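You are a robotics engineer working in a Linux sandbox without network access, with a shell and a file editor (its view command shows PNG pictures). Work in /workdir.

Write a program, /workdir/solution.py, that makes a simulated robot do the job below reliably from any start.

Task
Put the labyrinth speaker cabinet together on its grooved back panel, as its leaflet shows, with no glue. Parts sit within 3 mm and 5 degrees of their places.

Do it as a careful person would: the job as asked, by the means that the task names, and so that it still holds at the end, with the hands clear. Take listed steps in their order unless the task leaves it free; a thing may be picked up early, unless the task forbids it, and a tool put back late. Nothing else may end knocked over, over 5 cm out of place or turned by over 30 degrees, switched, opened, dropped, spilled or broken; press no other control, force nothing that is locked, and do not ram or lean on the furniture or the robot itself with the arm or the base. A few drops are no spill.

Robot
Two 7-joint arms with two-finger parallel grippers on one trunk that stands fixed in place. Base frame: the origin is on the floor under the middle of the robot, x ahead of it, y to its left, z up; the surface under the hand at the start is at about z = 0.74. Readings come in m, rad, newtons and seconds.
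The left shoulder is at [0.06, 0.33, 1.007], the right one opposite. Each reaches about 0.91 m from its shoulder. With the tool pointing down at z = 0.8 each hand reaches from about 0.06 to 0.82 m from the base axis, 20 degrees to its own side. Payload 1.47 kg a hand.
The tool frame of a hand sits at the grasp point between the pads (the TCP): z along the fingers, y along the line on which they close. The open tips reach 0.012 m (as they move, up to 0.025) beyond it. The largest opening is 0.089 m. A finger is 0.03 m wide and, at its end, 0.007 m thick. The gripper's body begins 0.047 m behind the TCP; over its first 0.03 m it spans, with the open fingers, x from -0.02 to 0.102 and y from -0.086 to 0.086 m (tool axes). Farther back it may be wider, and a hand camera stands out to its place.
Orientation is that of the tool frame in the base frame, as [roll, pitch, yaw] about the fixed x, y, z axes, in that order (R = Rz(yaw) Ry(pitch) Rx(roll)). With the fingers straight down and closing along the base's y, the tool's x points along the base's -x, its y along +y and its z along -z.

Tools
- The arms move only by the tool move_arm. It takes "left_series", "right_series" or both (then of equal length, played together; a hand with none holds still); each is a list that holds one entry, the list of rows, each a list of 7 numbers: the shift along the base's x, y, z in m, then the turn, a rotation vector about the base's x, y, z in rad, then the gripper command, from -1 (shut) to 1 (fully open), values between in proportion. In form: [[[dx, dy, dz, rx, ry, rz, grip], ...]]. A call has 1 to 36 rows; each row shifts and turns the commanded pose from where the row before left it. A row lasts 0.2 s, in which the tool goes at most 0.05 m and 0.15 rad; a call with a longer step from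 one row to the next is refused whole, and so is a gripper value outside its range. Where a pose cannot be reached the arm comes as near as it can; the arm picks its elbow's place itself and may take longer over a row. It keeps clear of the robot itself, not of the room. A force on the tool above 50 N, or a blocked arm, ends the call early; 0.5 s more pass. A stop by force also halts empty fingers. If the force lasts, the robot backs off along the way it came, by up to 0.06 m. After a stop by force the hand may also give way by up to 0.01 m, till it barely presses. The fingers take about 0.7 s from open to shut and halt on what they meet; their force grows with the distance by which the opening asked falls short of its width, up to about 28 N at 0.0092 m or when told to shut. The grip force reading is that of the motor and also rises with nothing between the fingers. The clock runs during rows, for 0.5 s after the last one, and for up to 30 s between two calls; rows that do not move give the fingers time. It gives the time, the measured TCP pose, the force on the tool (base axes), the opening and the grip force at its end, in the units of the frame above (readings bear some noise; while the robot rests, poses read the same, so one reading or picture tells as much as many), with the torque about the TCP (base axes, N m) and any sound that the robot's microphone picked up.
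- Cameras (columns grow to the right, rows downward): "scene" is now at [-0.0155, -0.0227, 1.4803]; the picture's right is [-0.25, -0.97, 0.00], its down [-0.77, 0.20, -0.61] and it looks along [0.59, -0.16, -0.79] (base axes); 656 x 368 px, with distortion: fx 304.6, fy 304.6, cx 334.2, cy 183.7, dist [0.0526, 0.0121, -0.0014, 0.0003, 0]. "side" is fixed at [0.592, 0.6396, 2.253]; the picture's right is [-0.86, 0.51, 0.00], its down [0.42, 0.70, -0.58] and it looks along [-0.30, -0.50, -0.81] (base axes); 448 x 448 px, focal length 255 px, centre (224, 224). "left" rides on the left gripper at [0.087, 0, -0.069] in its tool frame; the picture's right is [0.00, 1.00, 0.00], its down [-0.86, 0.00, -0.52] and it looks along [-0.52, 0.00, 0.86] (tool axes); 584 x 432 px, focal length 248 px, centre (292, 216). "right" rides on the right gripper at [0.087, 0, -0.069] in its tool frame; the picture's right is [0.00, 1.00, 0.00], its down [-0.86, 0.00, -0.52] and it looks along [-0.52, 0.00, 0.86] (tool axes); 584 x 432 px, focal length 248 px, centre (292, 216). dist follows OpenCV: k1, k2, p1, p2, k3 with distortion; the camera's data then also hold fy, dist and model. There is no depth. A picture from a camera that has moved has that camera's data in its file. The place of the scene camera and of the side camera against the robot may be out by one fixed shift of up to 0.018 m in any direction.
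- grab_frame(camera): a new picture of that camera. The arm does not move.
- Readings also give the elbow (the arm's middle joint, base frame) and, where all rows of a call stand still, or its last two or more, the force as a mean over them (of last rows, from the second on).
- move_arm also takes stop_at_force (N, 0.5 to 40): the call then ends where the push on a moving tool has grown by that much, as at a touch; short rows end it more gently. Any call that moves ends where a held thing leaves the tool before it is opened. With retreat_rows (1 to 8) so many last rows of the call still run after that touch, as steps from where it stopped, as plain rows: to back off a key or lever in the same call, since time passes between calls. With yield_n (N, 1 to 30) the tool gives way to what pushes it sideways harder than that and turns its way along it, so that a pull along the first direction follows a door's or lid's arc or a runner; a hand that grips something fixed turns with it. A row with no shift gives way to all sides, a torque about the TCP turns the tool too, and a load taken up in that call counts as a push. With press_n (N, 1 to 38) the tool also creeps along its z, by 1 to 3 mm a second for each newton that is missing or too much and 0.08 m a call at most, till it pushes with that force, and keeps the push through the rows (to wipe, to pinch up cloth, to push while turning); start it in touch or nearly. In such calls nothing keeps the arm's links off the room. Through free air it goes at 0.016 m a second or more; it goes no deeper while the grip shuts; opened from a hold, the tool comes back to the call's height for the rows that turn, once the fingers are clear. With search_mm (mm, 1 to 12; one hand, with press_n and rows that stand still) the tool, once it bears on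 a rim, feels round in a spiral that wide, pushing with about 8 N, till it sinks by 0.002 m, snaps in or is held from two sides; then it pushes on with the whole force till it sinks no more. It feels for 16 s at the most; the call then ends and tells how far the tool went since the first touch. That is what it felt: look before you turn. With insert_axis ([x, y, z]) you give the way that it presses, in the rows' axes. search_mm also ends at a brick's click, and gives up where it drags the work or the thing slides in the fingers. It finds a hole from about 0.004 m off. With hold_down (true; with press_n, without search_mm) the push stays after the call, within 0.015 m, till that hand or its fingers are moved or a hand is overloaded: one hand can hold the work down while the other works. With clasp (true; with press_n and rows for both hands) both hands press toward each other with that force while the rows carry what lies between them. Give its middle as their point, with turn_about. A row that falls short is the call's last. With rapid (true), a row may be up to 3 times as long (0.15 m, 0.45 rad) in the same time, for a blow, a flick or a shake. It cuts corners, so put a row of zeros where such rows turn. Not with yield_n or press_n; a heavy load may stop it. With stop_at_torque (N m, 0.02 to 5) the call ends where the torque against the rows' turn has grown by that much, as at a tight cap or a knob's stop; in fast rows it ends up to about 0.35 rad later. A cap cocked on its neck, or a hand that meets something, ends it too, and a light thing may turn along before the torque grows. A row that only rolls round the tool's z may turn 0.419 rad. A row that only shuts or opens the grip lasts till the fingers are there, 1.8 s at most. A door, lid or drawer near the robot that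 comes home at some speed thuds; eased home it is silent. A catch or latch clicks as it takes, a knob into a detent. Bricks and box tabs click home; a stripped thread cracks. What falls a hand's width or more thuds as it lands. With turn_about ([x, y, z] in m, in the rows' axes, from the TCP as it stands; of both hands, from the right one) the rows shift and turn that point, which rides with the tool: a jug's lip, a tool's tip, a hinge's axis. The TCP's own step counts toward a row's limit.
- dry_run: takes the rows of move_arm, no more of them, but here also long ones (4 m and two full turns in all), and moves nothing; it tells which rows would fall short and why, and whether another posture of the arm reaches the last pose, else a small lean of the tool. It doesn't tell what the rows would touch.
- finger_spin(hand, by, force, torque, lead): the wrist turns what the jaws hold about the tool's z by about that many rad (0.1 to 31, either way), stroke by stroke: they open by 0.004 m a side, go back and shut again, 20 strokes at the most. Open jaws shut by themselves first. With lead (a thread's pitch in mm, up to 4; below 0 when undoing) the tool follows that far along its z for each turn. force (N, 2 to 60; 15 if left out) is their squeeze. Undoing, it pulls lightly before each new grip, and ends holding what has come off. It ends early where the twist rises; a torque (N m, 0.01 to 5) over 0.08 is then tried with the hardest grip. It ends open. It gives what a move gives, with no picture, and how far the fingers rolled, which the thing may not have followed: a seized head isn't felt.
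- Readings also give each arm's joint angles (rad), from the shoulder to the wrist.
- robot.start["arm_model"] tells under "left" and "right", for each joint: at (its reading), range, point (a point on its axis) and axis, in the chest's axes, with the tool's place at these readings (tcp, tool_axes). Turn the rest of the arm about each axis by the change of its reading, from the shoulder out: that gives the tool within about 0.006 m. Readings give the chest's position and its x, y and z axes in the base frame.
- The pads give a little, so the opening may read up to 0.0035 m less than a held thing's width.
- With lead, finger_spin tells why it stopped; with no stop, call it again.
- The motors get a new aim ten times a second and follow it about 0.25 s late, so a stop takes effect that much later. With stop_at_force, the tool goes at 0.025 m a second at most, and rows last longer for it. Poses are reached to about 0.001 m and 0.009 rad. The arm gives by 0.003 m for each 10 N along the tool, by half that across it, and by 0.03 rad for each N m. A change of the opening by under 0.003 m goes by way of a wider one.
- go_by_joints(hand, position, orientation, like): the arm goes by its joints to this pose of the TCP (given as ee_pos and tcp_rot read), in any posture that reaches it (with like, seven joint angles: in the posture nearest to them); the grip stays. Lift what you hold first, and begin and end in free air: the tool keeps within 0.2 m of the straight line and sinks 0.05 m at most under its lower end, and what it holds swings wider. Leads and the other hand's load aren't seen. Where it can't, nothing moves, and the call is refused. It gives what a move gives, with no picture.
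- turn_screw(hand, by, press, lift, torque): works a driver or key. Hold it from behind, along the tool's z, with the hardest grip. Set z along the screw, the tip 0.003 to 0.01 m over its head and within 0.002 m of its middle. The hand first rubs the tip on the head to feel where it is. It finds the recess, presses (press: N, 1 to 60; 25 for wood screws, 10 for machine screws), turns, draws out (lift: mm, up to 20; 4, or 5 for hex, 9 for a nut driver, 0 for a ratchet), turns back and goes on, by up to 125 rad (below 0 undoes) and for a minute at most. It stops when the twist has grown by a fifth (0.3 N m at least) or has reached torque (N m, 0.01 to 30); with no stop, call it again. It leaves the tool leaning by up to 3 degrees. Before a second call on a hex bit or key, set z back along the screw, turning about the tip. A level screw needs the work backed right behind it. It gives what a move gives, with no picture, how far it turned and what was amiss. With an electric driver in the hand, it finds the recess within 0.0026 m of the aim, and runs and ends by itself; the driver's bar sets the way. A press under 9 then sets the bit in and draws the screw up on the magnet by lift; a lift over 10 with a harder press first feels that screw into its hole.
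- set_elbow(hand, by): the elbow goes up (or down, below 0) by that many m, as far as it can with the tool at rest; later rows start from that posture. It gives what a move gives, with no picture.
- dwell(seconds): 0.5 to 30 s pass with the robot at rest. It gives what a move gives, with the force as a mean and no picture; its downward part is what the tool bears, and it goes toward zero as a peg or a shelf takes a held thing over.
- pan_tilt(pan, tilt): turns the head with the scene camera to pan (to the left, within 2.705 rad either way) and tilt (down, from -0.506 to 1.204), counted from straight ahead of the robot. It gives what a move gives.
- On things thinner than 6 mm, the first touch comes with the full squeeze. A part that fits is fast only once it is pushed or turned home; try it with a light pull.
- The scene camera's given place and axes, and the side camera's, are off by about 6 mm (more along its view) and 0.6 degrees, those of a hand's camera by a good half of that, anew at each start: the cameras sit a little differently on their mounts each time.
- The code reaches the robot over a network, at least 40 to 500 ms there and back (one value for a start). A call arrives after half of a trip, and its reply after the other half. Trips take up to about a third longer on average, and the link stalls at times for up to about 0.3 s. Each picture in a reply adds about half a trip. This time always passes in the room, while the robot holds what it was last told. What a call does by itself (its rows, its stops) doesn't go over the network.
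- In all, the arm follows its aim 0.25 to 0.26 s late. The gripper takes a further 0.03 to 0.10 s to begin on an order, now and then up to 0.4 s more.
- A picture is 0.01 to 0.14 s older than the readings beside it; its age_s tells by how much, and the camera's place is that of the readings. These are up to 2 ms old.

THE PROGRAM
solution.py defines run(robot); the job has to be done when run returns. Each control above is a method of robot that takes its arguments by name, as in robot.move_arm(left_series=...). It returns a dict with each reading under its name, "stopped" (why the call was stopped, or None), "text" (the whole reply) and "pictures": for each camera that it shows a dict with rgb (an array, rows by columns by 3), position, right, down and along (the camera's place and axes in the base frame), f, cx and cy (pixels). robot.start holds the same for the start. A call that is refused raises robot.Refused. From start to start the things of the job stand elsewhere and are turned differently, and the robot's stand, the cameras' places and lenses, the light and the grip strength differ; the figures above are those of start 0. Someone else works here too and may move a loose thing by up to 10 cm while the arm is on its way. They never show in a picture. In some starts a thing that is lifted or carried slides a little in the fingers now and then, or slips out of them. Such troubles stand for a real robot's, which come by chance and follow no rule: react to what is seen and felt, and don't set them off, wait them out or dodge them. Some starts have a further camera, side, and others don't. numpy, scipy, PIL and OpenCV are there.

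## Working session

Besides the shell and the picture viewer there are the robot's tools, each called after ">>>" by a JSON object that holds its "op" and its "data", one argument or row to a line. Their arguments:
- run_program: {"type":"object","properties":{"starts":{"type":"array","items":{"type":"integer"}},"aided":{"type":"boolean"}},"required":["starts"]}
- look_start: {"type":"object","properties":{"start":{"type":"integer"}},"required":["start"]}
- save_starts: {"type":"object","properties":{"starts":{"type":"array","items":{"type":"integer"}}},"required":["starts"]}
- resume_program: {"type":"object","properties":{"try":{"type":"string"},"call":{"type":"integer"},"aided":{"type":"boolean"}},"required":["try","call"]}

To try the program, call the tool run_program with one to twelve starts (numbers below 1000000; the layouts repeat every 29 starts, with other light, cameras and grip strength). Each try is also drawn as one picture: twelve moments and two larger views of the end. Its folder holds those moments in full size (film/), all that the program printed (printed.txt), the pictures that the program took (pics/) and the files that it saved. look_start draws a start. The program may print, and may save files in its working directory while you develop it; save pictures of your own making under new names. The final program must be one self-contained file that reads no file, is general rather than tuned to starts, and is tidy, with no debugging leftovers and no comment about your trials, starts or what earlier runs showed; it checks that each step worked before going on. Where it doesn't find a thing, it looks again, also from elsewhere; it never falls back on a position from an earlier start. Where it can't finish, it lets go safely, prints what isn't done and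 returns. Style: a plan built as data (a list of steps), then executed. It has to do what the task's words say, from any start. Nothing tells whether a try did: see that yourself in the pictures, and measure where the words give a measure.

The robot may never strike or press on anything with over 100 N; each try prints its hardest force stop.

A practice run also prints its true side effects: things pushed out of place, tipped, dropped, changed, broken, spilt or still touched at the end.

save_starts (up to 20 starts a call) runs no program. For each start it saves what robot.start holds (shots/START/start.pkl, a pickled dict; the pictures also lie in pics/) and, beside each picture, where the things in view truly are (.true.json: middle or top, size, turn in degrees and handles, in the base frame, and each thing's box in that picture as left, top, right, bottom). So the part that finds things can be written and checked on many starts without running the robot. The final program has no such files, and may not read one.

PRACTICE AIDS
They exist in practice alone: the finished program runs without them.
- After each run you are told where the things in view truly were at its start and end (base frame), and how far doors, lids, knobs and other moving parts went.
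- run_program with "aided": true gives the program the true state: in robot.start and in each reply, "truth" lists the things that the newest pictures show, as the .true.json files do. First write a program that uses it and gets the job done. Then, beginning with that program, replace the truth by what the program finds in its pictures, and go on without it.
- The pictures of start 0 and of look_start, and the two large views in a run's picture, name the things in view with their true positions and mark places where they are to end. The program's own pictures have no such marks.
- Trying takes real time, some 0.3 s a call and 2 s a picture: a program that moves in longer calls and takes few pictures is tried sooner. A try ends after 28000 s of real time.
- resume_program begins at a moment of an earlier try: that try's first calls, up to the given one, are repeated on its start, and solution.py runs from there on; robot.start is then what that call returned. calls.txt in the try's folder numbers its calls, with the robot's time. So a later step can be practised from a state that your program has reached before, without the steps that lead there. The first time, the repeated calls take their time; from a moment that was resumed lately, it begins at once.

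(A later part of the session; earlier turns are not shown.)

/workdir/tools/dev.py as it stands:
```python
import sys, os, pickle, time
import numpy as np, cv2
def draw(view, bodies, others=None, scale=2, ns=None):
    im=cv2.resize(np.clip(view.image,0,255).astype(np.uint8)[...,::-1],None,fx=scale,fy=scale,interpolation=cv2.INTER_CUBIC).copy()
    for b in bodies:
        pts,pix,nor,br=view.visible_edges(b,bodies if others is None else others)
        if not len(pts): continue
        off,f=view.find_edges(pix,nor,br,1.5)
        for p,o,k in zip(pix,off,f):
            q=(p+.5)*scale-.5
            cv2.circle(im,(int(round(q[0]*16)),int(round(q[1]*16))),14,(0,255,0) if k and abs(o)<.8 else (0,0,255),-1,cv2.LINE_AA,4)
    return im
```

```bash
cd /workdir; cat src/g_bench.py
```

```text
# ---------------------------------------------------------------- the bench: looking, moving, picking

KIT = [(PANEL, 0.0075, []), (BAFFLE, 0.034, []), (RACK, 0.01, IN_RACK), (BLOCK, 0.01, IN_BLOCK),
       (DAMPER, 0.023, []), (DAMPER, 0.023, [])]
SURVEY_EYES = {'left': [(0.47, 0.01, 1.18), (0.65, 0.19, 1.15), (0.67, 0.37, 1.15)],
               'right': [(0.47, -0.05, 1.18), (0.65, -0.25, 1.15), (0.62, -0.47, 1.15)]}
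# Heading from the arm's bearing, pitch, distance, and where the camera aims beside the panel's middle.
CALIBRATION_LOOKS = [(30, 10, 0.26, (0, 0.11, 0)), (100, 0, 0.17, (0, -0.06, 0)), (170, 15, 0.22, (-0.03, 0.1, 0)),
                     (200, -15, 0.19, (0, 0, 0)), (250, 0, 0.25, (0, -0.11, 0))]
OPEN_AIR_X = 0.77


def looking_at(point, heading, pitch, distance):
    """The tool pose whose camera sees the point from that distance, clear of the fingers."""
    axes = spin(UP * heading) @ spin((0, pitch, 0)) @ DOWNWARD
    camera = pose(axes=axes) @ CAMERA_MOUNT
    return pose(point - unit(camera[:3, 2] - 0.2 * camera[:3, 1]) * distance - camera[:3, 3], axes=axes)


class Bench:
    def __init__(self, robot):
        self.robot = robot
        self.arms = [Arm(robot, name, self.report) for name in ('left', 'right')]
        self.bodies, self.missing, self.failed_grasps = [], [], []
        self.panel = self.clutter = None

    def report(self, reply):
        for arm in self.arms:
            arm.read(reply)

    def other(self, arm):
        return self.arms[arm is self.arms[0]]

    def riders(self, body):
        return [other for other in self.bodies if other.carrier is body]

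    # -------- moving

    def bulk(self, arm):
        """Points on the hand and its load, in the tool frame."""
        points = gripper_points(WIDEST if arm.grip > 0.07 else 0.03)
        return np.vstack([points, apply(arm.load.T, arm.load.shape.corners)]) if arm.load else points

    def above_all(self, arm, T):
        """The pose raised till the hand and its load pass over everything, and within reach."""
        points = self.bulk(arm)
        tops = [apply(b.where(), b.shape.corners)[:, 2].max() for b in self.bodies if not isinstance(b.carrier, Arm)]
        lack = max(tops + [0.81]) + 0.02 - apply(T, points)[:, 2].min()
        return arm.within_reach(raised(T, max(lack, 0)))

    def route(self, arm, goal):
        """The paths up, over and down to a pose, which turn only where there is room."""
        start, end = self.above_all(arm, arm.aim), self.above_all(arm, goal)
        turning = np.linalg.norm(gap(start, end)[1]) > 0.4
        limit = OPEN_AIR_X - np.linalg.norm(self.bulk(arm)[:, :2], axis=1).max()
        first, last = [shifted(T, AXES[0] * min(limit - T[0, 3], 0) * turning) for T in (start, end)]
        rise = arm.line(arm.aim, start, 0.02) + [start] + arm.line(start, first)
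        over = [self.above_all(arm, T) for T in arm.swing(first, last)] or [last]
        return rise, over, arm.line(last, end) + [end] + arm.line(end, goal, 0.02)

    def travel(self, arm, goal, alone=True):
        if alone:
            self.park(self.other(arm))
        rise, over, sink = self.route(arm, goal)
        stop = None
        if not (arm.at_ease() or arm.load) or not arm.can_follow(rise + over + sink):
            first, last = [arm.within_reach(raised(T, max(0.98 - T[2, 3], 0)), 0.02) for T in (rise[-1], over[-1])]
            stop = arm.send(rise + arm.line(rise[-1], first)) or arm.fly(last)
            rise, over, sink = self.route(arm, goal)
        stop = stop or arm.send(rise + over + sink)
        if stop:
            self.failed_grasps.append((arm, goal))
            raise Trouble(f'the {arm.name} arm did not get there: {stop}')

    def park(self, arm):
        if np.linalg.norm(gap(arm.aim, arm.parking)[0]) > 0.1:
            self.travel(arm, arm.parking, alone=False)

    def bad_luck(self, arm, tools):
        """An extra cost for tool poses near those that have failed."""
        cost = np.zeros(tools.shape[:-2])
        for hand, T in self.failed_grasps:
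            near = np.linalg.norm(tools[..., :3, 3] - T[:3, 3], axis=-1) < 0.09
            cost += 3 * (hand is arm) * near * (np.abs(tools[..., :3, :3] - T[:3, :3]).max((-1, -2)) < 0.15)
        return cost

    # -------- looking

    def picture(self, arm):
        return View(arm, self.robot.grab_frame(camera=arm.name)['pictures'][arm.name], self.arms)

    def look(self, arm, T, alone=True):
        self.travel(arm, self.above_all(arm, arm.within_reach(T, 0.02)), alone)
        return self.picture(arm)

    def survey(self):
        """Pictures of the whole table from above."""
        views = []
        for arm in self.arms:
            if not arm.load:
                arm.grip = WIDEST
                axes = spin(UP * arm.side * 90 * DEG) @ spin((0, 20 * DEG, 0)) @ DOWNWARD
                views += [self.look(arm, pose(eye - axes @ CAMERA_MOUNT[:3, 3], axes=axes)) for eye in SURVEY_EYES[arm.name]]
        return views

    def calibrate(self):
        """Finds how each camera sits on its hand, by looking at the panel from all round."""
        views, middle = [], self.panel.T[:3, 3]
        for arm in self.arms[::-1]:
            for turn, pitch, distance, aside in CALIBRATION_LOOKS:
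                heading = arm.bearing(pose(middle, axes=DOWNWARD)) + arm.side * turn * DEG
                views.append(self.look(arm, looking_at(middle + spin(UP * heading) @ aside, heading, pitch * DEG, distance)))
        fit(self.panel, views, self.bodies, ON_TABLE, (12, 10, 8, 6, 4, 3, 2, 1.5, 1.5), self.arms)
        checks = [fit(replace(self.panel), [view], self.bodies, ON_TABLE * 1e-3, (1.5,)) for view in views]
        if min(check.support for check in checks if check.count > 100) < 0.45:
            raise Trouble('does not show alike from all sides', self.panel)

    def search(self, body, riders, views, area=BENCH):
        """Looks for a body that stands as before, at any place and turn. Tells whether it was found."""
        shape = composite(body.shape, [(r.shape, r.T) for r in riders]) if riders else body.shape
        sights = [Sight(view, self.bodies) for view in views]
        step = np.clip(shape.half.max() / 12, 5 * MM, 8 * MM)
        poses, scores = climb(shape, scatter(shape, body.T[:3, :3], body.T[2, 3], sights, step, area), sights, step)
        if not len(poses) or scores[0] < 0.4:
            return False
        body.T = poses[0]
        self.bodies += [body] + riders
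        fit(body, views, self.bodies, reaches=(4, 3, 2, 1.5))
        return True

    def find_kit(self):
        views = self.survey()
        for arm in self.arms:
            warmth = np.concatenate([view.warmth[:245].ravel() for view in views if view.arm is arm])
            arm.cast = np.median(warmth[np.abs(warmth) < 0.3])
        for shape, height, riders in KIT:
            body = Body(shape, pose(UP * (TABLE + height)))
            if not self.search(body, [Body(s, T.copy(), body) for s, T in riders], views):
                raise Trouble(f'found no {shape.name}')
            if shape is PANEL:
                self.panel = body
                fit(body, views, self.bodies, ON_TABLE, (8, 6, 4, 3, 2), self.arms)
                self.calibrate()
            if shape is BAFFLE:
                self.bodies.append(Body(REST, body.T @ UNDER_BAFFLE))
        self.clutter = Clutter([Sight(view, self.bodies) for view in views])

    def refit(self, body, views, play, least=0.5):
        """Corrects a body's pose by the pictures; it is missing if they do not show it there."""
        before = body.T.copy()
        for reaches in ((5, 3, 2, 1.5, 1.5), (14, 10, 7, 5, 3, 2, 1.5, 1.5)):
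            body.T = before.copy()
            if fit(body, views, self.bodies, play, reaches).support >= least:
                return
        body.T = before
        raise Trouble('is not where it was', body)

    def check_hold(self, part, views):
        """Corrects a held part's pose by the pictures, allowing that it has slid."""
        before, fits = part.T, []
        downhill = unit(-part.carrier.T[2, :3] * (1, 0, 1))
        for slide in np.r_[0, 3:16:1.5] * MM:
            part.T = start = shifted(before, downhill * slide)
            result = fit(part, views, self.bodies, IN_HAND * (1, 1, 1, 5 if part.shape is BAFFLE else 1, 1, 1), (8, 5, 3, 2, 1.5, 1.5))
            doubt = 0.06 * (slide > 0) + min(40 * np.linalg.norm(gap(start, part.T)[0]), 0.15)
            fits.append((result.merit - doubt, result.support, part.T))
        _, support, part.T = max(fits, key=lambda entry: entry[0])
        if support < 0.6:
            part.T = before
            raise Astray('has moved in the fingers', part)

    # -------- finding things again

    def look_around(self, point):
        """Pictures of a place from three sides."""
        arm = min((a for a in self.arms if not a.load), key=lambda a: np.linalg.norm(point - a.shoulder))
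        arm.grip = WIDEST
        bearing = arm.bearing(pose(point, axes=DOWNWARD))
        looks = [looking_at(point, bearing + arm.side * turn * DEG, pitch * DEG, 0.28)
                 for turn, pitch in ((70, 12), (165, 0), (260, 12))]
        return [self.look(arm, T) for T in looks[::1 if arm.joints[6] < 0 else -1]]

    def lose(self, body):
        riders = self.riders(body)
        body.pass_to(None)
        self.bodies = [b for b in self.bodies if b is not body and b not in riders]
        self.missing.append((body, riders))

    def audit(self, views):
        """Corrects the poses of all that stands in view, and gives up as missing what is not there."""
        for body in list(self.bodies):
            if body not in self.bodies or isinstance(body.carrier, Arm) or body.shape is REST:
                continue
            trial = replace(body)
            result = fit(trial, views, [b for b in self.bodies if b is not body], SEATED if body.carrier else ON_TABLE, (3, 2, 1.5))
            if result.count >= 40 and result.support < 0.35:
                self.lose(body)
            elif result.count >= 100 and body.carrier is None:
                body.T = trial.T

    def search_fallen(self, part, views, area):
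        """Looks for a part that may lie in any way. Tells whether it was found."""
        shape, sights = part.shape, [Sight(view, self.bodies) for view in views]
        terrain = Terrain([b for b in self.bodies if not isinstance(b.carrier, Arm)])
        step, fits = np.clip(shape.half.max() / 8, 4 * MM, 12 * MM), []
        for leaning in (False, True):
            poses = strew(shape, terrain, sights, step * (1 + 0.5 * leaning), area, leaning)
            poses, scores = climb(shape, poses, sights, step, np.ones(6), 60)
            for T, score in zip(poses[:4], scores):
                for flip in FLIPS if shape in (LONG_WALL, BAFFLE) else FLIPS[:1]:
                    part.T = T @ flip
                    result = fit(part, views, self.bodies, FREE, (5, 3, 2, 1.5, 1.5))
                    if score > 0.2 and result.support > 0.55 and (shape is not BAFFLE or part.T[2, 2] > 0):
                        fits.append((result.merit + 0.2 * score, result.support, part.T))
            if fits and max(fits, key=lambda entry: entry[0])[1] > 0.8:
                break
        if fits:
            part.T, part.sightings = max(fits, key=lambda entry: entry[0])[2], tuple(views)
            part.T[2, 3] = max(part.T[2, 3], TABLE + shape.depth_below(part.T))
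            self.bodies.append(part)
        return bool(fits)

    def seek(self, views, radius):
        """Searches the pictures for all that is missing, so far from where it was last."""
        for body, riders in list(self.missing):
            last = body.T
            area = np.clip(last[:2, 3] + np.array([[-radius], [radius]]), *BENCH)
            if (self.search_fallen(body, views, area) if body.shape in HANDLING
                    else self.search(body, riders, views, area)):
                self.missing.remove((body, riders))
            else:
                body.T = last

    def withdraw(self, arm):
        """Takes a hand up and out of the work."""
        if not arm.load and arm.grip < arm.opening - 3 * MM:
            arm.set_grip(min(arm.opening + 0.01, WIDEST))
        if self.above_all(arm, arm.aim)[2, 3] > arm.aim[2, 3] + MM:
            arm.feel(arm.within_reach(backed(arm.aim, 0.02)), 12)
            arm.move(self.above_all(arm, arm.aim))

    def recover(self, trouble):
        """After a setback, clears the hands and finds out anew where things are."""
        body = trouble.body
        if isinstance(trouble, Astray) and isinstance(body.carrier, Arm):
            self.withdraw(body.carrier)
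            self.set_down(body, self.free_stands(body)[0], blind=True)
        if isinstance(trouble, Astray) and body in self.bodies:
            self.lose(body)
        for arm in self.arms:
            self.withdraw(arm)
        if body is not None and not self.missing:
            self.audit(self.look_around(np.r_[body.where()[:2, 3], TABLE + 0.03]))
        for _ in range(3):
            if self.missing:
                views = self.look_around(np.r_[self.missing[0][0].T[:2, 3], TABLE + 0.03])
                self.seek(views, 0.13)
                self.audit(views)
        if self.missing:
            self.seek(self.survey(), 1.0)
        if self.missing:
            raise Trouble('is nowhere to be seen', self.missing[0][0])

    # -------- picking and setting down

    def close_on(self, arm, part, grasp):
        """From the look at a part to holding it."""
        tool = part.where() @ grasp.T
        arm.move(backed(tool, 0.035), still=0)
        if arm.feel(tool, 6):
            self.failed_grasps.append((arm, tool))
            raise Trouble('is in the way of the fingers', part)
        arm.settle(tool, MM, tries=2)
        arm.set_grip(0)
        if not -4.5 * MM < arm.opening - grasp.width < 2 * MM:
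            self.failed_grasps.append((arm, tool))
            raise Astray('is not between the fingers', part)
        if isinstance(part.carrier, Arm):
            part.carrier.load = None
        part.pass_to(arm)
        nominal = inverse(grasp.T)
        shift, turn = gap(nominal, part.T)
        part.T = pose(nominal[:3, 3] + shift * (1, 0, 1), axes=spin(turn * (0, 1, 0)) @ nominal[:3, :3])
        arm.load, arm.grasp = part, grasp

    def pick(self, part, arm, grasp, symmetry):
        part.T = part.T @ symmetry
        arm.grip = grasp.opening
        self.travel(arm, arm.within_reach(backed(part.where() @ grasp.T, 0.075)))
        view = self.picture(arm)
        if part.carrier:
            self.refit(part.carrier, [view], ON_TABLE)
        if not (part.carrier and part.shape is DOWEL):
            self.refit(part, [view, *part.sightings], FREE if part.sightings else ON_TABLE)
        self.close_on(arm, part, grasp)
        part.sightings = ()
        if arm.feel(arm.within_reach(raised(arm.aim, 0.016), 0.002), 15):
            raise Trouble('is caught', part)

    def release(self, arm, spare=0.012):
        """Opens the fingers a little and draws them back along themselves."""
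        part = arm.let_go()
        arm.set_grip(arm.grasp.width + spare)
        arm.feel(backed(arm.aim, 0.012), 8)
        arm.move(arm.within_reach(backed(arm.aim, 0.06)))
        return part

    def free_stands(self, part):
        """Poses at which a part could stand clear of all else: the baffle on its rest, if it can."""
        shape, found = part.shape, []
        others = [b for b in self.bodies if b is not part] + [Body(CABINET, self.panel.T)]
        floors = [(grid(np.arange(0.33, 0.7, 0.03), np.arange(-0.3, 0.31, 0.03), [TABLE]), None)]
        for rest in [b for b in others if b.shape is REST and shape is BAFFLE]:
            floors.insert(0, (apply(rest.where(), grid(np.linspace(-40, 40, 9), np.linspace(-30, 30, 7), [14]) * MM), rest))
        for places, base in floors:
            for stance, yaw in [(stance, yaw) for stance in HANDLING[shape].stances for yaw in np.arange(6) * 30 * DEG]:
                poses = np.array([pose(p + UP * shape.depth_below(stance), yaw) @ stance for p in places])
                points = apply(poses, shape.skin[::1 + len(shape.skin) // 300])
                room = np.min([box_distance(points, b.where(), b.shape.half).min(1) for b in others if b is not base]
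                              + [-self.clutter.depth_at(points).max(1), points[..., 0].min(1) - 0.27], axis=0)
                aside = np.linalg.norm(places[:, :2] - (base.where()[:2, 3] if base else (0.46, 0)), axis=1)
                merit = 3 * np.minimum(room, 0.07) - aside * (6 if base else 0.5)
                found += list(distinct(shape, poses[room > 0.025], merit[room > 0.025], 3, 0.1)[0])
            if found:
                return found
        raise Trouble('has no free place to be set down on', part)

    def set_down(self, part, stand, blind=False):
        arm = part.carrier
        self.travel(arm, self.above_all(arm, stand @ inverse(part.T)))
        if not blind:
            self.check_hold(part, [self.picture(arm)])
        tool = stand @ inverse(part.T)
        arm.move(raised(tool, 0.05 if blind else 0.012))
        arm.feel(raised(tool, -0.004), 3)
        self.release(arm)
        part.T = pose(np.r_[part.T[:2, 3], stand[2, 3]], axes=stand[:3, :3])

    def hand_over(self, part, grasp, offer):
        giver, taker = part.carrier, self.other(part.carrier)
        self.travel(giver, offer @ inverse(part.T))
        taker.grip = grasp.opening
        self.travel(taker, backed(part.where() @ grasp.T, 0.12), alone=False)
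        taker.move(backed(part.where() @ grasp.T, 0.07))
        self.check_hold(part, [self.picture(taker), self.picture(giver)])
        self.close_on(taker, part, grasp)
        giver.set_grip(giver.grasp.opening)
        giver.move(backed(giver.aim, 0.1))

    def deliver(self, part, entries):
        """Gets the part into a hand that can take it through one of the entries, and returns that one's index."""
        for _ in range(8):
            planner = Planner(self, part, entries)
            if not isinstance(part.carrier, Arm):
                self.pick(part, *planner.choose_pick())
                continue
            move, symmetry, target = planner.choose_move()
            part.T = part.T @ inverse(symmetry)
            if move == 'enter':
                return target
            if move == 'set down':
                self.set_down(part, target)
            else:
                self.hand_over(part, *target)
        raise Trouble('does not come into the right grasp', part)

    def make_room(self):
        """Puts aside any loose part that reaches into the space of the cabinet."""
        for part in [b for b in self.bodies if b.carrier is None and b.shape in (BAFFLE, DAMPER) and not b.sightings]:
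            if box_distance(apply(part.T, part.shape.skin), self.panel.T, CABINET.half).min() < 0.015:
                self.put_aside(part)

    def put_aside(self, part):
        stands = self.free_stands(part)
        self.set_down(part, stands[self.deliver(part, [[T] for T in stands])])
```

```bash
cd /workdir; cat src/h_steps.py; cat exp/trace.py; cat tools/ed.py tools/lg.sh tools/vw.py
```

```text
# ---------------------------------------------------------------- putting parts in their places

GROOVE_DEPTH = 6 * MM
MOST_SETBACKS = 0
PRESS_DOWN = dict(insert_axis=[0, 0, -1])


class Fitting:
    """A way to put a part in its seat. Poses here are those of the part, relative to the seat."""
    play = SEATED

    def __init__(self, bench, part, step):
        self.bench, self.part, self.step = bench, part, step
        self.place = step.seat

    @property
    def arm(self):
        return self.part.carrier

    def prepare(self):
        pass

    def seat(self):
        return self.bench.panel.T @ self.place

    def tool(self, T):
        return self.seat() @ T @ inverse(self.part.T)

    def offset(self):
        return inverse(self.seat()) @ self.part.where()

    def look(self):
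        view = self.bench.picture(self.arm)
        self.bench.check_hold(self.part, [view])
        self.bench.refit(self.bench.panel, [view], ON_TABLE)

    def come_over(self, T):
        """Brings the part over the pose T, looks, and sinks it to there."""
        self.bench.travel(self.arm, self.bench.above_all(self.arm, self.tool(T)))
        self.look()
        self.arm.move(self.bench.above_all(self.arm, self.tool(T)), still=0)

    def leave(self):
        """Lets go, and checks from above that the part sits in its place."""
        arm, part = self.arm, self.part
        self.bench.release(arm, 0.01)
        view = self.bench.picture(arm)
        part.carrier, part.T = self.bench.panel, self.step.seat.copy()
        self.bench.refit(self.bench.panel, [view], ON_TABLE)
        self.bench.refit(part, [view], self.play)
        if not self.step.done(self.bench):
            part.pass_to(None)
            raise Trouble('does not sit in its place', part)


class Slotting(Fitting):
    """A board enters its groove tilted, one bottom edge first, slides till that edge meets the
    groove's side, and is then set upright. Stations: along, across (mm), roll, pitch (degrees)."""
    sides = (1, -1)
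    before, stations = (), ()

    def tilted(self, side, station, height):
        along, across, roll, pitch = station
        corner = self.part.shape.half * (1, side, -1)
        return (pose((along * MM, side * across * MM, height)) @ turned_about(corner, (0, pitch * DEG, 0))
                @ turned_about(corner, (-side * roll * DEG, 0, 0)))

    def entries(self):
        return [[self.tilted(side, self.stations[0], GROOVE_DEPTH), np.eye(4)] for side in self.sides]

    def corner_heights(self):
        return apply(self.offset(), self.part.shape.corners[::2])[:, 2] + self.part.shape.half[2]

    def put(self, entry):
        side, arm = self.sides[entry], self.arm
        route = self.before + self.stations[:1]
        self.come_over(self.tilted(side, route[0], 0.012))
        arm.move(self.tool(self.tilted(side, route[0], 0.022)), still=0)
        for _ in range(4):
            if arm.feel(self.tool(self.tilted(side, route[0], 0.011)), 5):
                raise Trouble('is not clear for the part', self.bench.panel)
            self.look()
            for station in route:
                arm.settle(self.tool(self.tilted(side, station, GROOVE_DEPTH + 2 * MM)), lever=0.1)
            arm.feel(self.tool(self.tilted(side, self.stations[0], 0)), 2)
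            height = self.corner_heights().min()
            poses = [self.tool(self.tilted(side, station, height)) for station in self.stations]
            path = [T for a, b in zip(poses, poses[1:]) for T in arm.line(a, b, 0.006) + [b] * 2]
            arm.aim = poses[0]
            arm.send(path, still=3, press_n=4, **PRESS_DOWN)
            if self.corner_heights().mean() < 3 * MM:
                arm.send([], still=5, press_n=10, **PRESS_DOWN)
                return self.leave()
            arm.feel(raised(arm.aim, 0.011), 8)
        raise Trouble('does not take the board', self.bench.panel)


class DividerSlotting(Slotting):
    stations = ((-2, -1.5, 12, 0), (-2, 1, 12, 0), (-2, 0.3, 0, 0), (1, 0, 0, 0), (0, 0, 0, 0))


class ShortWallSlotting(Slotting):
    stations = ((0, -2, 12, 0), (0, 1, 12, 0), (0, 0, 0, 0))


class LongWallSlotting(Slotting):
    """It leans outwards, and first squares the ends of the boards that already stand."""
    sides = (1,)
    before = ((-1.5, 5, 12, 1),)
    stations = ((-1.5, -1.5, 12, 1), (1, -1.5, 12, 1), (0.3, 0.7, 12, 0), (0, 0, 0, 0))


class Dropping(Fitting):
    """A damper is lowered between two dividers."""
    play = SEATED * (4, 4, 2, 2, 2, 8)

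    def entries(self):
        return [[np.eye(4)]]

    def put(self, entry):
        self.come_over(np.eye(4))
        for aside in (0, 0, 1, -1, 2, -2):
            self.arm.feel(self.tool(pose((0, 0, 0.06))), 5)
            self.look()
            self.arm.settle(self.tool(pose((aside * MM, 0, 0.057))), 0.4 * MM)
            self.arm.feel(self.tool(pose((aside * MM, 0, -0.003))), 4)
            if self.offset()[2, 3] < 2 * MM:
                return self.leave()
            self.arm.feel(raised(self.arm.aim, 0.06 - self.offset()[2, 3]), 8)
        raise Trouble('does not take the damper', self.bench.panel)


class Pegging(Fitting):
    """A dowel enters its hole leaning along the wall, slides to the hole's rim, and is set upright.
    Stations: along (mm), pitch (degrees)."""
    depth = 16 * MM
    stations = ((-2, 16), (0.7, 16), (0.3, 0), (0, 0))

    def tilted(self, side, station, height):
        along, pitch = station
        corner = DOWEL.half * (side, 0, -1)
        return pose((side * along * MM, 0, self.depth + height)) @ turned_about(corner, (0, side * pitch * DEG, 0))

    def entries(self):
        return [[self.tilted(side, self.stations[0], 0), self.tilted(side, self.stations[-1], 0)] for side in (1, -1)]

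    def tip_height(self):
        T = self.offset()
        return T[2, 3] - DOWEL.depth_below(T) + DOWEL.half[2] - self.depth

    def look(self):
        bench, view = self.bench, self.bench.picture(self.arm)
        bench.refit(bench.panel, [view], ON_TABLE)
        mouth = Body(MOUTH, pose(np.r_[self.step.seat[:2, 3], 31.5 * MM]), bench.panel)
        fit(mouth, [view], [b for b in bench.bodies if b.shape is not LONG_WALL], MOUTH_PLAY, (4, 3, 2, 1.5))
        self.place = pose(np.r_[mouth.T[:2, 3], self.step.seat[2, 3]])

    def put(self, entry):
        side, arm = (1, -1)[entry], self.arm
        self.come_over(self.tilted(side, self.stations[0], 0.015))
        for along, across in ((0, 0), (0, 0), (-1.5, 0), (1.5, 0), (0, 1), (0, -1)):
            def tool(station, height):
                return self.tool(pose((along * MM, across * MM, 0)) @ self.tilted(side, station, height))

            arm.feel(tool(self.stations[0], 0.014), 3)
            self.look()
            if arm.feel(tool(self.stations[0], 0.002), 1.5):
                self.part.T = self.part.T @ pose((0, 0, -self.tip_height() - 0.5 * MM))
                log('slid', self.part.T[:3, 3] * 1e3)
                arm.feel(raised(arm.aim, 0.002), 8)
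            arm.settle(tool(self.stations[0], 0.002), 0.35 * MM, 0.02)
            arm.feel(tool(self.stations[0], -0.004), 1.5)
            poses = [tool(station, self.tip_height()) for station in self.stations]
            arm.aim = poses[0]
            arm.send([T for a, b in zip(poses, poses[1:]) for T in arm.line(a, b, 0.006) + [b] * 2], still=3, press_n=4, **PRESS_DOWN)
            if self.tip_height() < -4 * MM:
                arm.send([], still=12, press_n=8, **PRESS_DOWN)
                return self.leave()
            arm.feel(raised(arm.aim, 0.008), 8)
        raise Trouble('does not take the dowel', self.bench.panel)

    def leave(self):
        arm, part = self.arm, self.part
        self.bench.release(arm, 0.01)
        part.carrier, part.T = self.bench.panel, self.place
        self.bench.picture(arm)
        arm.set_grip(0)
        top = pose(apply(self.seat(), (0, 0, DOWEL.half[2])) + UP * finger_reach(0), axes=tool_axes(heading_of(arm.T)))
        arm.move(raised(top, 0.015))
        arm.feel(raised(top, -0.01), 3); log('push', (arm.T[2, 3] - top[2, 3]) * 1e3, arm.force)
        arm.send([], still=5, press_n=8); log('push', (arm.T[2, 3] - top[2, 3]) * 1e3, arm.force)
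        arm.move(raised(arm.aim, 0.03))


class Capping(Fitting):
    """The baffle comes down with its free end raised, catches the two dowels by the hand, and is laid flat."""
    depth = 14 * MM
    stations = ((2, 10), (-0.7, 10), (-0.3, 3), (0, 0))

    def tilted(self, station, height):
        along, pitch = station
        return pose((along * MM, 0, self.depth + height)) @ turned_about((0.088, 0, -0.006), (0, pitch * DEG, 0))

    def entries(self):
        return [[self.tilted(self.stations[0], 0), np.eye(4)]]

    def prepare(self):
        """Inspects the cabinet while it is open, as the baffle will hide it."""
        views = self.bench.look_around(self.seat()[:3, 3])
        self.bench.refit(self.bench.panel, views, ON_TABLE)
        self.bench.audit(views)

    def look(self):
        self.bench.check_hold(self.part, [self.bench.picture(self.arm)])

    def leave(self):
        self.bench.release(self.arm, 0.01)
        views = self.bench.look_around(self.seat()[:3, 3])
        fit(self.part, views, self.bench.bodies, FREE); self.part.pass_to(self.bench.panel)
        fit(self.bench.panel, views, self.bench.bodies); fit(self.part, views, self.bench.bodies, FREE); log('FINAL', fmt(self.part.T))

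    def heights(self):
        return apply(self.offset(), [(0.088, 0, -0.006), (-0.085, 0, -0.006)])[:, 2] + 0.006

    def put(self, entry):
        arm = self.arm
        self.come_over(self.tilted(self.stations[-1], 0.012))
        arm.feel(self.tool(self.tilted(self.stations[-1], 0.012)), 3)
        self.look()
        arm.feel(self.tool(self.tilted(self.stations[0], 0.003)), 3)
        self.look()
        arm.settle(self.tool(self.tilted(self.stations[0], 0.002)), 0.35 * MM, 0.15)
        log('settled', fmt(self.offset()))
        arm.feel(self.tool(self.tilted(self.stations[0], -0.004)), 1.5)
        log('touch', self.heights() * 1e3)
        poses = [self.tool(self.tilted(station, self.heights()[0] - self.depth)) for station in self.stations]
        arm.aim = poses[0]
        for a, b in zip(poses, poses[1:]):
            arm.send(arm.line(a, b, 0.004) + [b] * 2, still=0, press_n=4, **PRESS_DOWN)
            log('   heights', self.heights() * 1e3, arm.torque * 10)
            self.bench.picture(arm)
        arm.send([], still=12, press_n=8, **PRESS_DOWN)
        log('   heights', self.heights() * 1e3, arm.torque * 10)
        self.bench.picture(arm)
        self.leave()


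@dataclass(eq=False)
class Step:
    name: str
    shape: Shape
    seat: np.ndarray
    fitting: type

    def done(self, bench):
        errors = [gap(self.seat, part.T) for part in bench.riders(bench.panel) if part.shape is self.shape]
        return any(np.linalg.norm(shift) < 2.4 * MM and np.linalg.norm(turn) < 4 * DEG for shift, turn in errors)


def seat(x, y, z, yaw=0):
    return pose(np.array([x, y, z]) * MM, yaw * DEG)


PLAN = [
    Step('first divider', DIVIDER, seat(-38, -18.8, 31.5, 90), DividerSlotting),
    Step('second divider', DIVIDER, seat(12, 18.8, 31.5, -90), DividerSlotting),
    Step('third divider', DIVIDER, seat(62, -18.8, 31.5, 90), DividerSlotting),
    Step('first damper', DAMPER, seat(-13, 0, 30.5), Dropping),
    Step('second damper', DAMPER, seat(37, 0, 30.5), Dropping),
    Step('first short wall', SHORT_WALL, seat(-109, 0, 31.5, 90), ShortWallSlotting),
    Step('second short wall', SHORT_WALL, seat(109, 0, 31.5, -90), ShortWallSlotting),
    Step('first long wall', LONG_WALL, seat(0, -69, 31.5, 180), LongWallSlotting),
    Step('second long wall', LONG_WALL, seat(0, 69, 31.5), LongWallSlotting),
    Step('first dowel', DOWEL, seat(-85, -69, 60.5), Pegging),
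    Step('second dowel', DOWEL, seat(85, -69, 60.5), Pegging),
    Step('third dowel', DOWEL, seat(85, 69, 60.5), Pegging),
    Step('fourth dowel', DOWEL, seat(-85, 69, 60.5), Pegging),
    Step('baffle', BAFFLE, seat(0, 0, 67.5), Capping),
]


def carry_out(bench, step):
    for held in [arm.load for arm in bench.arms if arm.load and arm.load.shape is not step.shape]:
        bench.put_aside(held)
    if step.shape in (SHORT_WALL, LONG_WALL) and not any(arm.load for arm in bench.arms):
        bench.make_room()
    loose = [b for b in bench.bodies if b.shape is step.shape and b.carrier is not bench.panel]
    part = min(loose, key=lambda b: (not isinstance(b.carrier, Arm), not b.sightings, b.where()[0, 3]))
    fitting = step.fitting(bench, part, step)
    fitting.prepare()
    entry = bench.deliver(part, [[fitting.seat() @ T for T in entry] for entry in fitting.entries()])
    fitting.put(entry)


def assemble(bench):
    setback, tries = None, dict.fromkeys(PLAN, 0)
    while setback or not all(step.done(bench) for step in PLAN):
        step = next((step for step in PLAN if not step.done(bench)), PLAN[-1])
        try:
            if setback:
                bench.recover(setback)
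                setback = None
            else:
                carry_out(bench, step)
        except Trouble as trouble:
            print(f'{step.name}: {trouble}')
            setback = trouble
            tries[step] += 1
            if tries[step] > MOST_SETBACKS:
                raise


def run(robot):
    bench = Bench(robot)
    bench.find_kit()
    assemble(bench)


# ================= development tracing (not part of the final program)
import sys, time, pickle, traceback, os, json
sys.path.insert(0, '/workdir/tools')
from dev import draw
np.set_printoptions(suppress=True, precision=1, linewidth=220)
LOG = open('log.txt', 'w', buffering=1)
STATE = dict(calls=0, t=0.0, pic=0, bench=None, t0=time.time())
SHAPES = {s.name: s for s in (PANEL, BAFFLE, DIVIDER, SHORT_WALL, LONG_WALL, DAMPER, DOWEL, BLOCK, RACK, REST, MOUTH)}


def log(*a):
    print(f"[{STATE['calls']:4d} {STATE['t']:5.0f}s {time.time() - STATE['t0']:4.0f}r]", *a, file=LOG)


def fmt(T):
    return f"{T[:3, 3] * 1000} {Rotation.from_matrix(T[:3, :3]).as_euler('xyz', degrees=True)}"


class Proxy:
    def __init__(self, robot):
        self._r = robot; self.start = robot.start; self.Refused = robot.Refused

    def __getattr__(self, name):
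        def call(**k):
            STATE['calls'] += 1
            try: r = getattr(self._r, name)(**k)
            except self.Refused as e:
                STATE['calls'] -= 1; log('   REFUSED', name, str(e)[:250]); raise
            STATE['t'] = r.get('time_s', STATE['t'])
            if name == 'dry_run':
                if 'fall short' in r['text']: log('   dry:', r['text'][:260].replace('\n', ' '))
            elif name != 'grab_frame':
                extra = [l[:150] for l in r['text'].split('\n') if not l.startswith(('left_', 'right_', 'time_s', 'chest', 'head', 'left joints', 'right joints'))]
                opts = {a: b for a, b in k.items() if a in ('press_n', 'stop_at_force', 'search_mm')}
                hand = k.get('hand') or ('left' if 'left_series' in k else 'right')
                if extra or name == 'go_by_joints' or 'press_n' in k:
                    b = STATE['bench']; arm = b.arms[hand == 'right']; b.report(r)
                    rel = fmt(inverse(STATE['fitting'].seat()) @ arm.load.where()) if arm.load and STATE.get('fitting') else fmt(arm.T)
                    log('   ', name, hand, opts, rel, 'F', arm.force, 'op', round(arm.opening * 1e3, 1), [e[:70] for e in extra], arm.joints if name != 'move_arm' else '')
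            if 'truth' in r: STATE['truth'] = r['truth']
            return r
        return call


def dump_state(b):
    def ref(c): return None if c is None else c.name if isinstance(c, Arm) else b.bodies.index(c) if c in b.bodies else None
    return dict(bodies=[(x.shape.name, x.T.copy(), ref(x.carrier)) for x in b.bodies], clutter=None if b.clutter is None else b.clutter.depth,
                arms={a.name: dict(mount=a.mount.copy(), cast=a.cast, T=a.T.copy(), opening=a.opening, grip=a.grip, joints=a.joints) for a in b.arms})


def load_state(b, d):
    b.bodies = [Body(SHAPES[n], T) for n, T, _ in d['bodies']]
    for x, (_, _, c) in zip(b.bodies, d['bodies']):
        x.carrier = None if c is None else b.arms[c == 'right'] if isinstance(c, str) else b.bodies[c]
    b.missing = []
    b.panel = next((x for x in b.bodies if x.shape is PANEL), None)
    if d['clutter'] is not None:
        b.clutter = Clutter.__new__(Clutter); b.clutter.depth = d['clutter']
    for a in b.arms:
        e = d['arms'][a.name]; a.mount, a.cast, a.grip = e['mount'], e['cast'], e['grip']


def wrap_method(cls, name, before=None, after=None):
    f = getattr(cls, name)
    def g(self, *a, **k):
        if before: before(self, *a, **k)
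        r = f(self, *a, **k)
        if after: after(self, r, *a, **k)
        return r
    setattr(cls, name, g)


def _pic(self, view, arm):
    STATE['pic'] += 1; view.n = STATE['pic']
    os.makedirs('v', exist_ok=True)
    d = dump_state(self); d['clutter'] = None
    d.update(arm=arm.name, tools=view.tools, f=view.focal, centre=view.centre, calls=STATE['calls'], truth=STATE.get('truth'))
    pickle.dump(d, open(f'v/{view.n:03d}.pkl', 'wb'))
    cv2.imwrite(f'v/{view.n:03d}.png', view.image.astype(np.uint8)[..., ::-1])


_fit = fit
def fit(body, views, others, play=ON_TABLE, reaches=(6, 4, 3, 2, 1.5, 1.5), calibrate=()):
    before = body.T.copy()
    r = _fit(body, views, others, play, reaches, calibrate)
    s, t = gap(before, body.T)
    if len(reaches) > 1 and not STATE.get('quiet'):
        log(f'  fit {body.shape.name} v{[v.n for v in views]} r{reaches[0]} sup {r.support:.2f}/{r.count} moved {s * 1000} {t / DEG}', '' if body.carrier else '-> ' + fmt(body.T))
    return r


wrap_method(Bench, '__init__', after=lambda self, r, *a: STATE.update(bench=self))
wrap_method(Bench, 'picture', after=_pic)
wrap_method(Bench, 'calibrate', after=lambda self, r: [log('  mount', a.name, fmt(inverse(CAMERA_MOUNT) @ a.mount)) for a in self.arms])
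wrap_method(Bench, 'pick', before=lambda self, p, arm, g, s: log(f' pick {p.shape.name} {arm.name} at', fmt(p.where()), 'grasp', fmt(g.T), 'spare', round(float(arm.spare_reach(p.where() @ s @ g.T)), 3), 'wrist', round(float(arm.wrist_angle(p.where() @ s @ g.T)), 2)))
wrap_method(Bench, 'close_on', after=lambda self, r, arm, p, g: log('  holds', round(arm.opening * 1e3, 1), 'F', arm.force, 'q', arm.joints))
wrap_method(Planner, 'choose_move', after=lambda self, r: log(' move', r[0], r[2] if r[0] == 'enter' else fmt(r[2]) if r[0] == 'set down' else fmt(r[2][1]), 'value', round(float(self.value[self.part.carrier][-1]), 1)))
wrap_method(Fitting, '__init__', after=lambda self, r, *a: STATE.update(fitting=self))
wrap_method(Fitting, 'leave', before=lambda self: log('  leave', fmt(self.offset()), 'q', self.arm.joints), after=lambda self, r: log('  seated'))

def quietly(name, after):
    f = getattr(Bench, name)
    def g(self, *a, **k):
        STATE['quiet'] = True; T = a[0].T.copy() if isinstance(a[0], Body) else None; r = 'raised'; t = time.time()
        try:
            r = f(self, *a, **k); return r
        finally:
            STATE['quiet'] = False; after(self, r, T, time.time() - t, *a)
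    setattr(Bench, name, g)
quietly('check_hold', lambda self, r, T, t, p, views: log(f'  hold {p.shape.name} v{[v.n for v in views]} moved', gap(T, p.T)[0] * 1e3, gap(T, p.T)[1] / DEG, r or '', f'sup {_fit(replace(p), views, [b for b in self.bodies if b is not p], IN_HAND * 1e-3, (1.5,)).support:.2f}'))
quietly('search_fallen', lambda self, r, T, t, p, views, area: log(f'  FALLEN {p.shape.name} v{[v.n for v in views]} from', fmt(T), '->', r and fmt(p.T), f'{t:.0f}s', r is True and _fit(replace(p), views, [b for b in self.bodies if b is not p], FREE * 1e-3, (1.5,))))
_audit = Bench.audit
def audit(self, views):
    STATE['quiet'] = True
    try: _audit(self, views)
    finally: STATE['quiet'] = False
    rs = [(b, _fit(replace(b), views, [o for o in self.bodies if o is not b], SEATED, (3, 2, 1.5))) for b in self.bodies if not isinstance(b.carrier, Arm)]
    log('  audit', [v.n for v in views], ' '.join(f'{b.shape.name[:3]}{r.support:.2f}/{r.count}' for b, r in rs if r.count > 15))
Bench.audit = audit
wrap_method(Bench, 'recover', before=lambda self, t: log('RECOVER', t))
wrap_method(Bench, 'lose', before=lambda self, b: log('  LOSE', b.shape.name, fmt(b.where())))
_carry_out = carry_out
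def carry_out(bench, step):
    log('STEP', step.name); STATE['fitting'] = None
    pickle.dump(dump_state(bench), open(f'state_{STATE["calls"]:04d}_{PLAN.index(step)}.pkl', 'wb'))
    return _carry_out(bench, step)


_run = run
def run(robot):
    try:
        if os.path.exists('/workdir/exp/resume.txt') and robot.start['time_s'] > 0:
            path = open('/workdir/exp/resume.txt').read().strip()
            d = pickle.load(open(path, 'rb'))
            STATE['calls'], first = map(int, os.path.basename(path)[6:-4].split('_'))
            Bench.find_kit = lambda self: load_state(self, d)
        _run(Proxy(robot))
    except BaseException:
        log(traceback.format_exc())
        print(traceback.format_exc()[-300:])
    log('END')
    pickle.dump(dump_state(STATE['bench']), open(f'state_{STATE["calls"]:04d}_{len(PLAN)}.pkl', 'wb'))


def sub(p, a, b, n=1):
    p='/workdir/'+p; s=open(p).read(); assert s.count(a)>=1, (p,a); open(p,'w').write(s.replace(a,b) if n==0 else s.replace(a,b,n))
def between(p, a, b, new):
    p='/workdir/'+p; s=open(p).read(); i=s.index(a); j=s.index(b,i) if b else len(s); open(p,'w').write(s[:i]+new+s[j:])
#!/bin/bash
# lg.sh run n : last n lines before the traceback
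sed '/Traceback/,$d' /workdir/runs/$1/log.txt | tail -${2:-14} | sed -E 's/ +/ /g; s/stopped in row ([0-9]+) \((left|right) hand\): the force on the tool changed[^]]*/touch r\1/; s/-0\. /0 /g; s/-0\.\]/0]/g' | cut -c1-200
"""vw.py run n1 n2 ... : overlays of logged views (state of the next view, i.e. after the fits)"""
import sys, os; sys.path.insert(0,'/workdir/tools')
from off import *
SHAPES = {s.name: s for s in (PANEL, BAFFLE, DIVIDER, SHORT_WALL, LONG_WALL, DAMPER, DOWEL, BLOCK, RACK, REST)}
def state(run,n,arms=None):
    d=pickle.load(open(f'/workdir/runs/{run}/v/{n:03d}.pkl','rb'))
    arms=arms or [fake('left'),fake('right')]
    for a in arms:
        e=d['arms'][a.name]; a.mount,a.cast,a.grip,a.T,a.opening=e['mount'],e['cast'],e['grip'],e['T'],e['opening']; a.load=None
    B=[Body(SHAPES[k],T) for k,T,_ in d['bodies']]
    for x,(_,_,c) in zip(B,d['bodies']): x.carrier=None if c is None else arms[c=='right'] if isinstance(c,str) else B[c]
    arm=arms[d['arm']=='right']; C=d['tools'][arm.name]@CAMERA_MOUNT
    p=dict(rgb=cv2.imread(f'/workdir/runs/{run}/v/{n:03d}.png')[...,::-1],f=d['f'],cx=d['centre'][0]+.5,cy=d['centre'][1]+.5,right=C[:3,0],down=C[:3,1],along=C[:3,2])
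    v=View(arm,p,arms); v.n=n
    return v,B,arms
if __name__=='__main__':
    ims=[]; run=None
    for a in sys.argv[1:]:
        if 'start' in a: run=a; continue
        raw=a.endswith('r'); v,B,_=state(run,int(a.rstrip('r')))
        ims.append(draw(v,[] if raw else B,scale=1.5 if len(sys.argv)<7 else 1.1))
    mont(ims,'/workdir/view/m0.png',2 if len(sys.argv)<7 else 3)


def bench_of(run, name=None):
    path = sorted(glob.glob(f'/workdir/runs/{run}/state_*.pkl'))[-1] if name is None else f'/workdir/runs/{run}/{name}'
    d=pickle.load(open(path,'rb')); b=Bench.__new__(Bench); b.arms=[fake('left'),fake('right')]
    for a in b.arms:
        e=d['arms'][a.name]; a.mount,a.cast,a.grip,a.T,a.opening,a.joints=e['mount'],e['cast'],e['grip'],e['T'],e['opening'],e['joints']; a.load=None; a.aim=a.T
    b.bodies=[Body(SHAPES[k],T) for k,T,_ in d['bodies']]
    for x,(_,_,c) in zip(b.bodies,d['bodies']): x.carrier=None if c is None else b.arms[c=='right'] if isinstance(c,str) else b.bodies[c]
    b.panel=next(x for x in b.bodies if x.shape is PANEL); b.missing=[]; b.failed_grasps=[]
    b.clutter=Clutter.__new__(Clutter); b.clutter.depth=d['clutter']
    return b
```

```bash
cd /workdir; ls runs | tail -30; ls runs/020_start0; cat runs/020_start0/printed.txt | head -30; ls start0 start0/pics; cat shots/0/pics/*scene*.true.json 2>/dev/null | head -c 3500
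```

```text
008_start0
009_start0
010_start0
011_start17
011_start21
012_start0
012_start12
012_start13
012_start14
012_start17
012_start18
012_start2
012_start21
012_start25
012_start27
012_start3
012_start5
013_start0
013_start14
013_start5
014_start0
015_start0
015_start1
015_start4
015_start6
016_start4
017_start0
018_start0
019_start0
020_start0
calls.txt
film
film.png
log.txt
pics
printed.txt
solution.py
state_0480_13.pkl
state_0531_0.pkl
state_0531_14.pkl
v
 ~~~~~~~~~^^^^^^^^^^^^^
  File "solution.py", line 1908, in carry_out
    return _carry_out(bench, step)
  File "solution.py", line 1752, in carry_out
    part = min(loose, key=lambda b: (not isinstance(b.carrier, Arm), not b.sightings, b.where()[0, 3]))
ValueError: min() iterable argument is empty

start0:
pics

start0/pics:
000_left.json
000_left.png
000_right.json
000_right.png
000_scene.json
000_scene.png
000_side.json
000_side.png
{"time_s": 0.0, "things": [{"name": "grooved back panel", "centre": [0.498, -0.093, 0.747], "size": [0.24, 0.16, 0.015], "yaw": -26.0, "tilt": 0, "foot_top_z": [0.74, 0.755], "box": [276, 165, 346, 243]}, {"name": "long wall", "centre": [0.781, 0.288, 0.778], "size": [0.23, 0.012, 0.06], "yaw": -68.0, "tilt": 0, "foot_top_z": [0.748, 0.808], "box": [147, 131, 212, 162]}, {"name": "long wall", "centre": [0.744, 0.274, 0.778], "size": [0.23, 0.012, 0.06], "yaw": -68.0, "tilt": 0, "foot_top_z": [0.748, 0.808], "box": [148, 135, 221, 184]}, {"name": "short wall", "centre": [0.706, 0.259, 0.778], "size": [0.125, 0.012, 0.06], "yaw": -68.0, "tilt": 0, "foot_top_z": [0.748, 0.808], "box": [161, 154, 196, 176]}, {"name": "short wall", "centre": [0.669, 0.244, 0.778], "size": [0.125, 0.012, 0.06], "yaw": -68.0, "tilt": 0, "foot_top_z": [0.748, 0.808], "box": [165, 158, 216, 192]}, {"name":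 "walnut divider", "centre": [0.632, 0.229, 0.778], "size": [0.088, 0.009, 0.06], "yaw": -68.0, "tilt": 0, "foot_top_z": [0.748, 0.808], "box": [177, 168, 212, 192]}, {"name": "walnut divider", "centre": [0.595, 0.215, 0.778], "size": [0.088, 0.009, 0.06], "yaw": -68.0, "tilt": 0, "foot_top_z": [0.748, 0.808], "box": [182, 177, 218, 201]}, {"name": "walnut divider", "centre": [0.558, 0.2, 0.778], "size": [0.088, 0.009, 0.06], "yaw": -68.0, "tilt": 0, "foot_top_z": [0.748, 0.808], "box": [188, 186, 226, 216]}, {"name": "foam damper", "centre": [0.735, 0.003, 0.763], "size": [0.039, 0.046, 0.046], "yaw": 159.0, "tilt": 0, "foot_top_z": [0.74, 0.786], "box": [261, 138, 279, 157]}, {"name": "foam damper", "centre": [0.514, 0.1, 0.763], "size": [0.039, 0.046, 0.046], "yaw": -142.0, "tilt": 0, "foot_top_z": [0.74, 0.786], "box": [234, 196, 258, 221]}, {"name": "short dowel", "centre": [0.756, -0.167, 0.764], "size": [0.006, 0.006, 0.03], "yaw": -106.0, "tilt": 0, "foot_top_z": [0.749, 0.779]}, {"name": "short dowel", "centre": [0.746, -0.202, 0.764], "size": [0.006, 0.006, 0.03], "yaw": -106.0, "tilt": 0, "foot_top_z": [0.749, 0.779]}, {"name": "short dowel", "centre": [0.735, -0.236, 0.764], "size": [0.006, 0.006, 0.03], "yaw": -106.0, "tilt": 0, "foot_top_z": [0.749, 0.779]}, {"name": "short dowel", "centre": [0.725, -0.271, 0.764], "size": [0.006, 0.006, 0.03], "yaw": -106.0, "tilt": 0, "foot_top_z": [0.749, 0.779]}, {"name": "bamboo baffle", "centre": [0.589, -0.308, 0.774], "size": [0.24, 0.16, 0.012], "yaw": -84.0, "tilt": 0, "foot_top_z": [0.768, 0.78], "box": [329, 132, 421, 189]}, {"name": "panel rest", "centre": [0.588, -0.303, 0.754], "size": [0.12, 0.1, 0.028], "yaw": -84.0, "tilt": 0, "foot_top_z": [0.74, 0.768], "box": [349, 160, 361, 170]}]}
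```

```bash
cd /workdir; tools/lg.sh 020_start0 60; cat tools/off.py tools/dev.py tools/crop.py
```

```text
[ 480 0s 163r] STEP baffle
[ 489 751s 171r] fit back panel v[1, 2, 3] r5 sup 0.80/3666 moved [ 0. 0. 0] [0 0. -0.1] -> [494. -91. 747.5] [ 0. 0. -25.9]
[ 489 751s 171r] LOSE back panel [494. -91. 747.5] [ 0. 0. -25.9]
[ 489 751s 172r] audit [1, 2, 3] baf0.99/759 baf0.42/108 rac0.75/417 dow0.99/347
[ 489 751s 172r] pick baffle right at [ 560.3 -336.8 774. ] [ 0. 0 -149.8] grasp [109.4 0. 7.9] [180. 0. 90.] spare 0.314 wrist 0.99
[ 492 759s 176r] fit baffle v[4] r5 sup 1.00/280 moved [0 -0.1 0. ] [ 0. 0 0] -> [ 560.3 -337. 774. ] [ 0. 0. -149.9]
[ 496 765s 180r] holds 21.0 F [-0.2 0.2 0. ] q [ 0.5 0.2 -0.6 2.5 0.2 0.5 0.7]
[ 497 767s 181r] move enter 0 value 0.0
[ 500 772s 186r] hold baffle v[5] moved [ 1.1 0 9. ] [-1.3 0.2 0. ] sup 0.93
[ 503 774s 189r] hold baffle v[6] moved [0. 0. 0.] [-0.1 0.1 0. ] sup 0.93
[ 505 777s 191r] hold baffle v[7] moved [ 0.1 0 0. ] [0 0. 0.] sup 0.92
[ 510 782s 195r] settled [ 4.2 -0.3 32.3] [-0.2 10.3 0.2]
[ 511 783s 196r] move_arm right {'stop_at_force': 1.5} [ 4.3 0.3 29.1] [-0.1 10.3 0.2] F [ 0.4 0.6 -2. ] op 21.3 ['touch r3] 
[ 511 783s 196r] touch [13.4 44.5]
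[ 512 784s 197r] move_arm right {'press_n': 4} [ 2. -0.3 24.4] [-0.2 10.3 0.2] F [-0.2 -0.1 -2.8] op 21.3 [] 
[ 512 784s 197r] heights [ 8.7 39.8] [-1.4 -2.4 0.5]
[ 514 786s 200r] move_arm right {'press_n': 4} [ 0.1 -0.2 6.4] [0.2 3. 0.3] F [-0.4 -0.1 -0.2] op 21.3 [] 
[ 514 786s 200r] heights [ 1.8 10.8] [ 0.6 -3.4 0. ]
[ 516 788s 203r] move_arm right {'press_n': 4} [-0.4 0.7 1.5] [-0.3 0.1 -0.3] F [ 0. 0.1 -2.5] op 21.3 [] 
[ 516 788s 203r] heights [1.3 1.7] [-1.2 -3. 0. ]
[ 518 791s 208r] move_arm right {'press_n': 8} [0.4 1.2 0.7] [ 0.1 0. -0.1] F [-1.6 -0.4 4.6] op 21.3 [] 
[ 518 791s 208r] heights [0.6 0.7] [ 1.4 -2.4 1. ]
[ 531 809s 223r] fit baffle v[12, 13, 14] r6 sup 0.98/1397 moved [-0.1 -0.3 -0.1] [-0.3 0.1 0.1] -> [494.7 -90.4 815.6] [ -0.2 0 -25.9]
[ 531 809s 223r] fit back panel v[12, 13, 14] r6 sup 0.94/1477 moved [0. 0. 0.] [ 0. 0 0] -> [494. -91. 747.5] [ 0. 0. -25.9]
[ 531 809s 223r] fit baffle v[12, 13, 14] r6 sup 0.98/1397 moved [ 0. 0 0] [0 0 0.] 
[ 531 809s 223r] FINAL [ 0.4 0.9 68.1] [-0.2 0 0. ]
[ 531 809s 223r] STEP first divider
import sys, glob, pickle, time, types
sys.path.insert(0,'/workdir/tools')
src=''.join(open(f).read() for f in sorted(glob.glob('/workdir/src/[a-w]_*.py')))
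open('/tmp/sol_off.py','w').write(src)
sys.path.insert(0,'/tmp')
from sol_off import *
import sol_off
from dev import draw
from mont import mont
np.set_printoptions(suppress=True, precision=2, linewidth=200)
def fake(name):
    a=Arm.__new__(Arm); a.name=name; a.side=1 if name=='left' else -1; a.shoulder=np.array([.06,.33*a.side,1.007]); a.mount=CAMERA_MOUNT.copy(); a.opening=a.grip=.089
    a.T=pose((.36,.56*a.side,1.05),axes=tool_axes(90*DEG*a.side)); return a
def load(path):
    arms=[fake('left'),fake('right')]; views=[]
    for e in pickle.load(open(path,'rb')):
        for a in arms: a.T=e['T'][a.name]; a.opening=e['opening'][a.name]
        views.append(View(arms[e['arm']=='right'],e['picture'],arms))
    return arms,views
def show(name, T):
    print(name, T[:3, 3] * 1000, Rotation.from_matrix(T[:3, :3]).as_euler('xyz', degrees=True))
STARTS=[0,2,3,5,12,13,14,17,18,21,25,27]
import sys, os, pickle, time
import numpy as np, cv2
def draw(view, bodies, others=None, scale=2, ns=None):
    im=cv2.resize(np.clip(view.image,0,255).astype(np.uint8)[...,::-1],None,fx=scale,fy=scale,interpolation=cv2.INTER_CUBIC).copy()
    for b in bodies:
        pts,pix,nor,br=view.visible_edges(b,bodies if others is None else others)
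        if not len(pts): continue
        off,f=view.find_edges(pix,nor,br,1.5)
        for p,o,k in zip(pix,off,f):
            q=(p+.5)*scale-.5
            cv2.circle(im,(int(round(q[0]*16)),int(round(q[1]*16))),14,(0,255,0) if k and abs(o)<.8 else (0,0,255),-1,cv2.LINE_AA,4)
    return im
"""crop.py run n:x0,y0,x1,y1[r] ... scale"""
import sys; sys.path.insert(0,'/workdir/tools')
from vw import *
ims=[]; sc=int(sys.argv[-1])
for a in sys.argv[1:-1]:
    if 'start' in a: run=a; continue
    raw=a.endswith('r'); n,box=a.rstrip('r').split(':'); x0,y0,x1,y1=[int(k)*sc for k in box.split(',')]
    v,B,_=state(run,int(n)); ims.append(draw(v,[] if raw else B,scale=sc)[y0:y1,x0:x1])
h=max(i.shape[0] for i in ims)
cv2.imwrite('/workdir/view/z.png',np.hstack([np.pad(i,((0,h-i.shape[0]),(0,4),(0,0))) for i in ims]))
```

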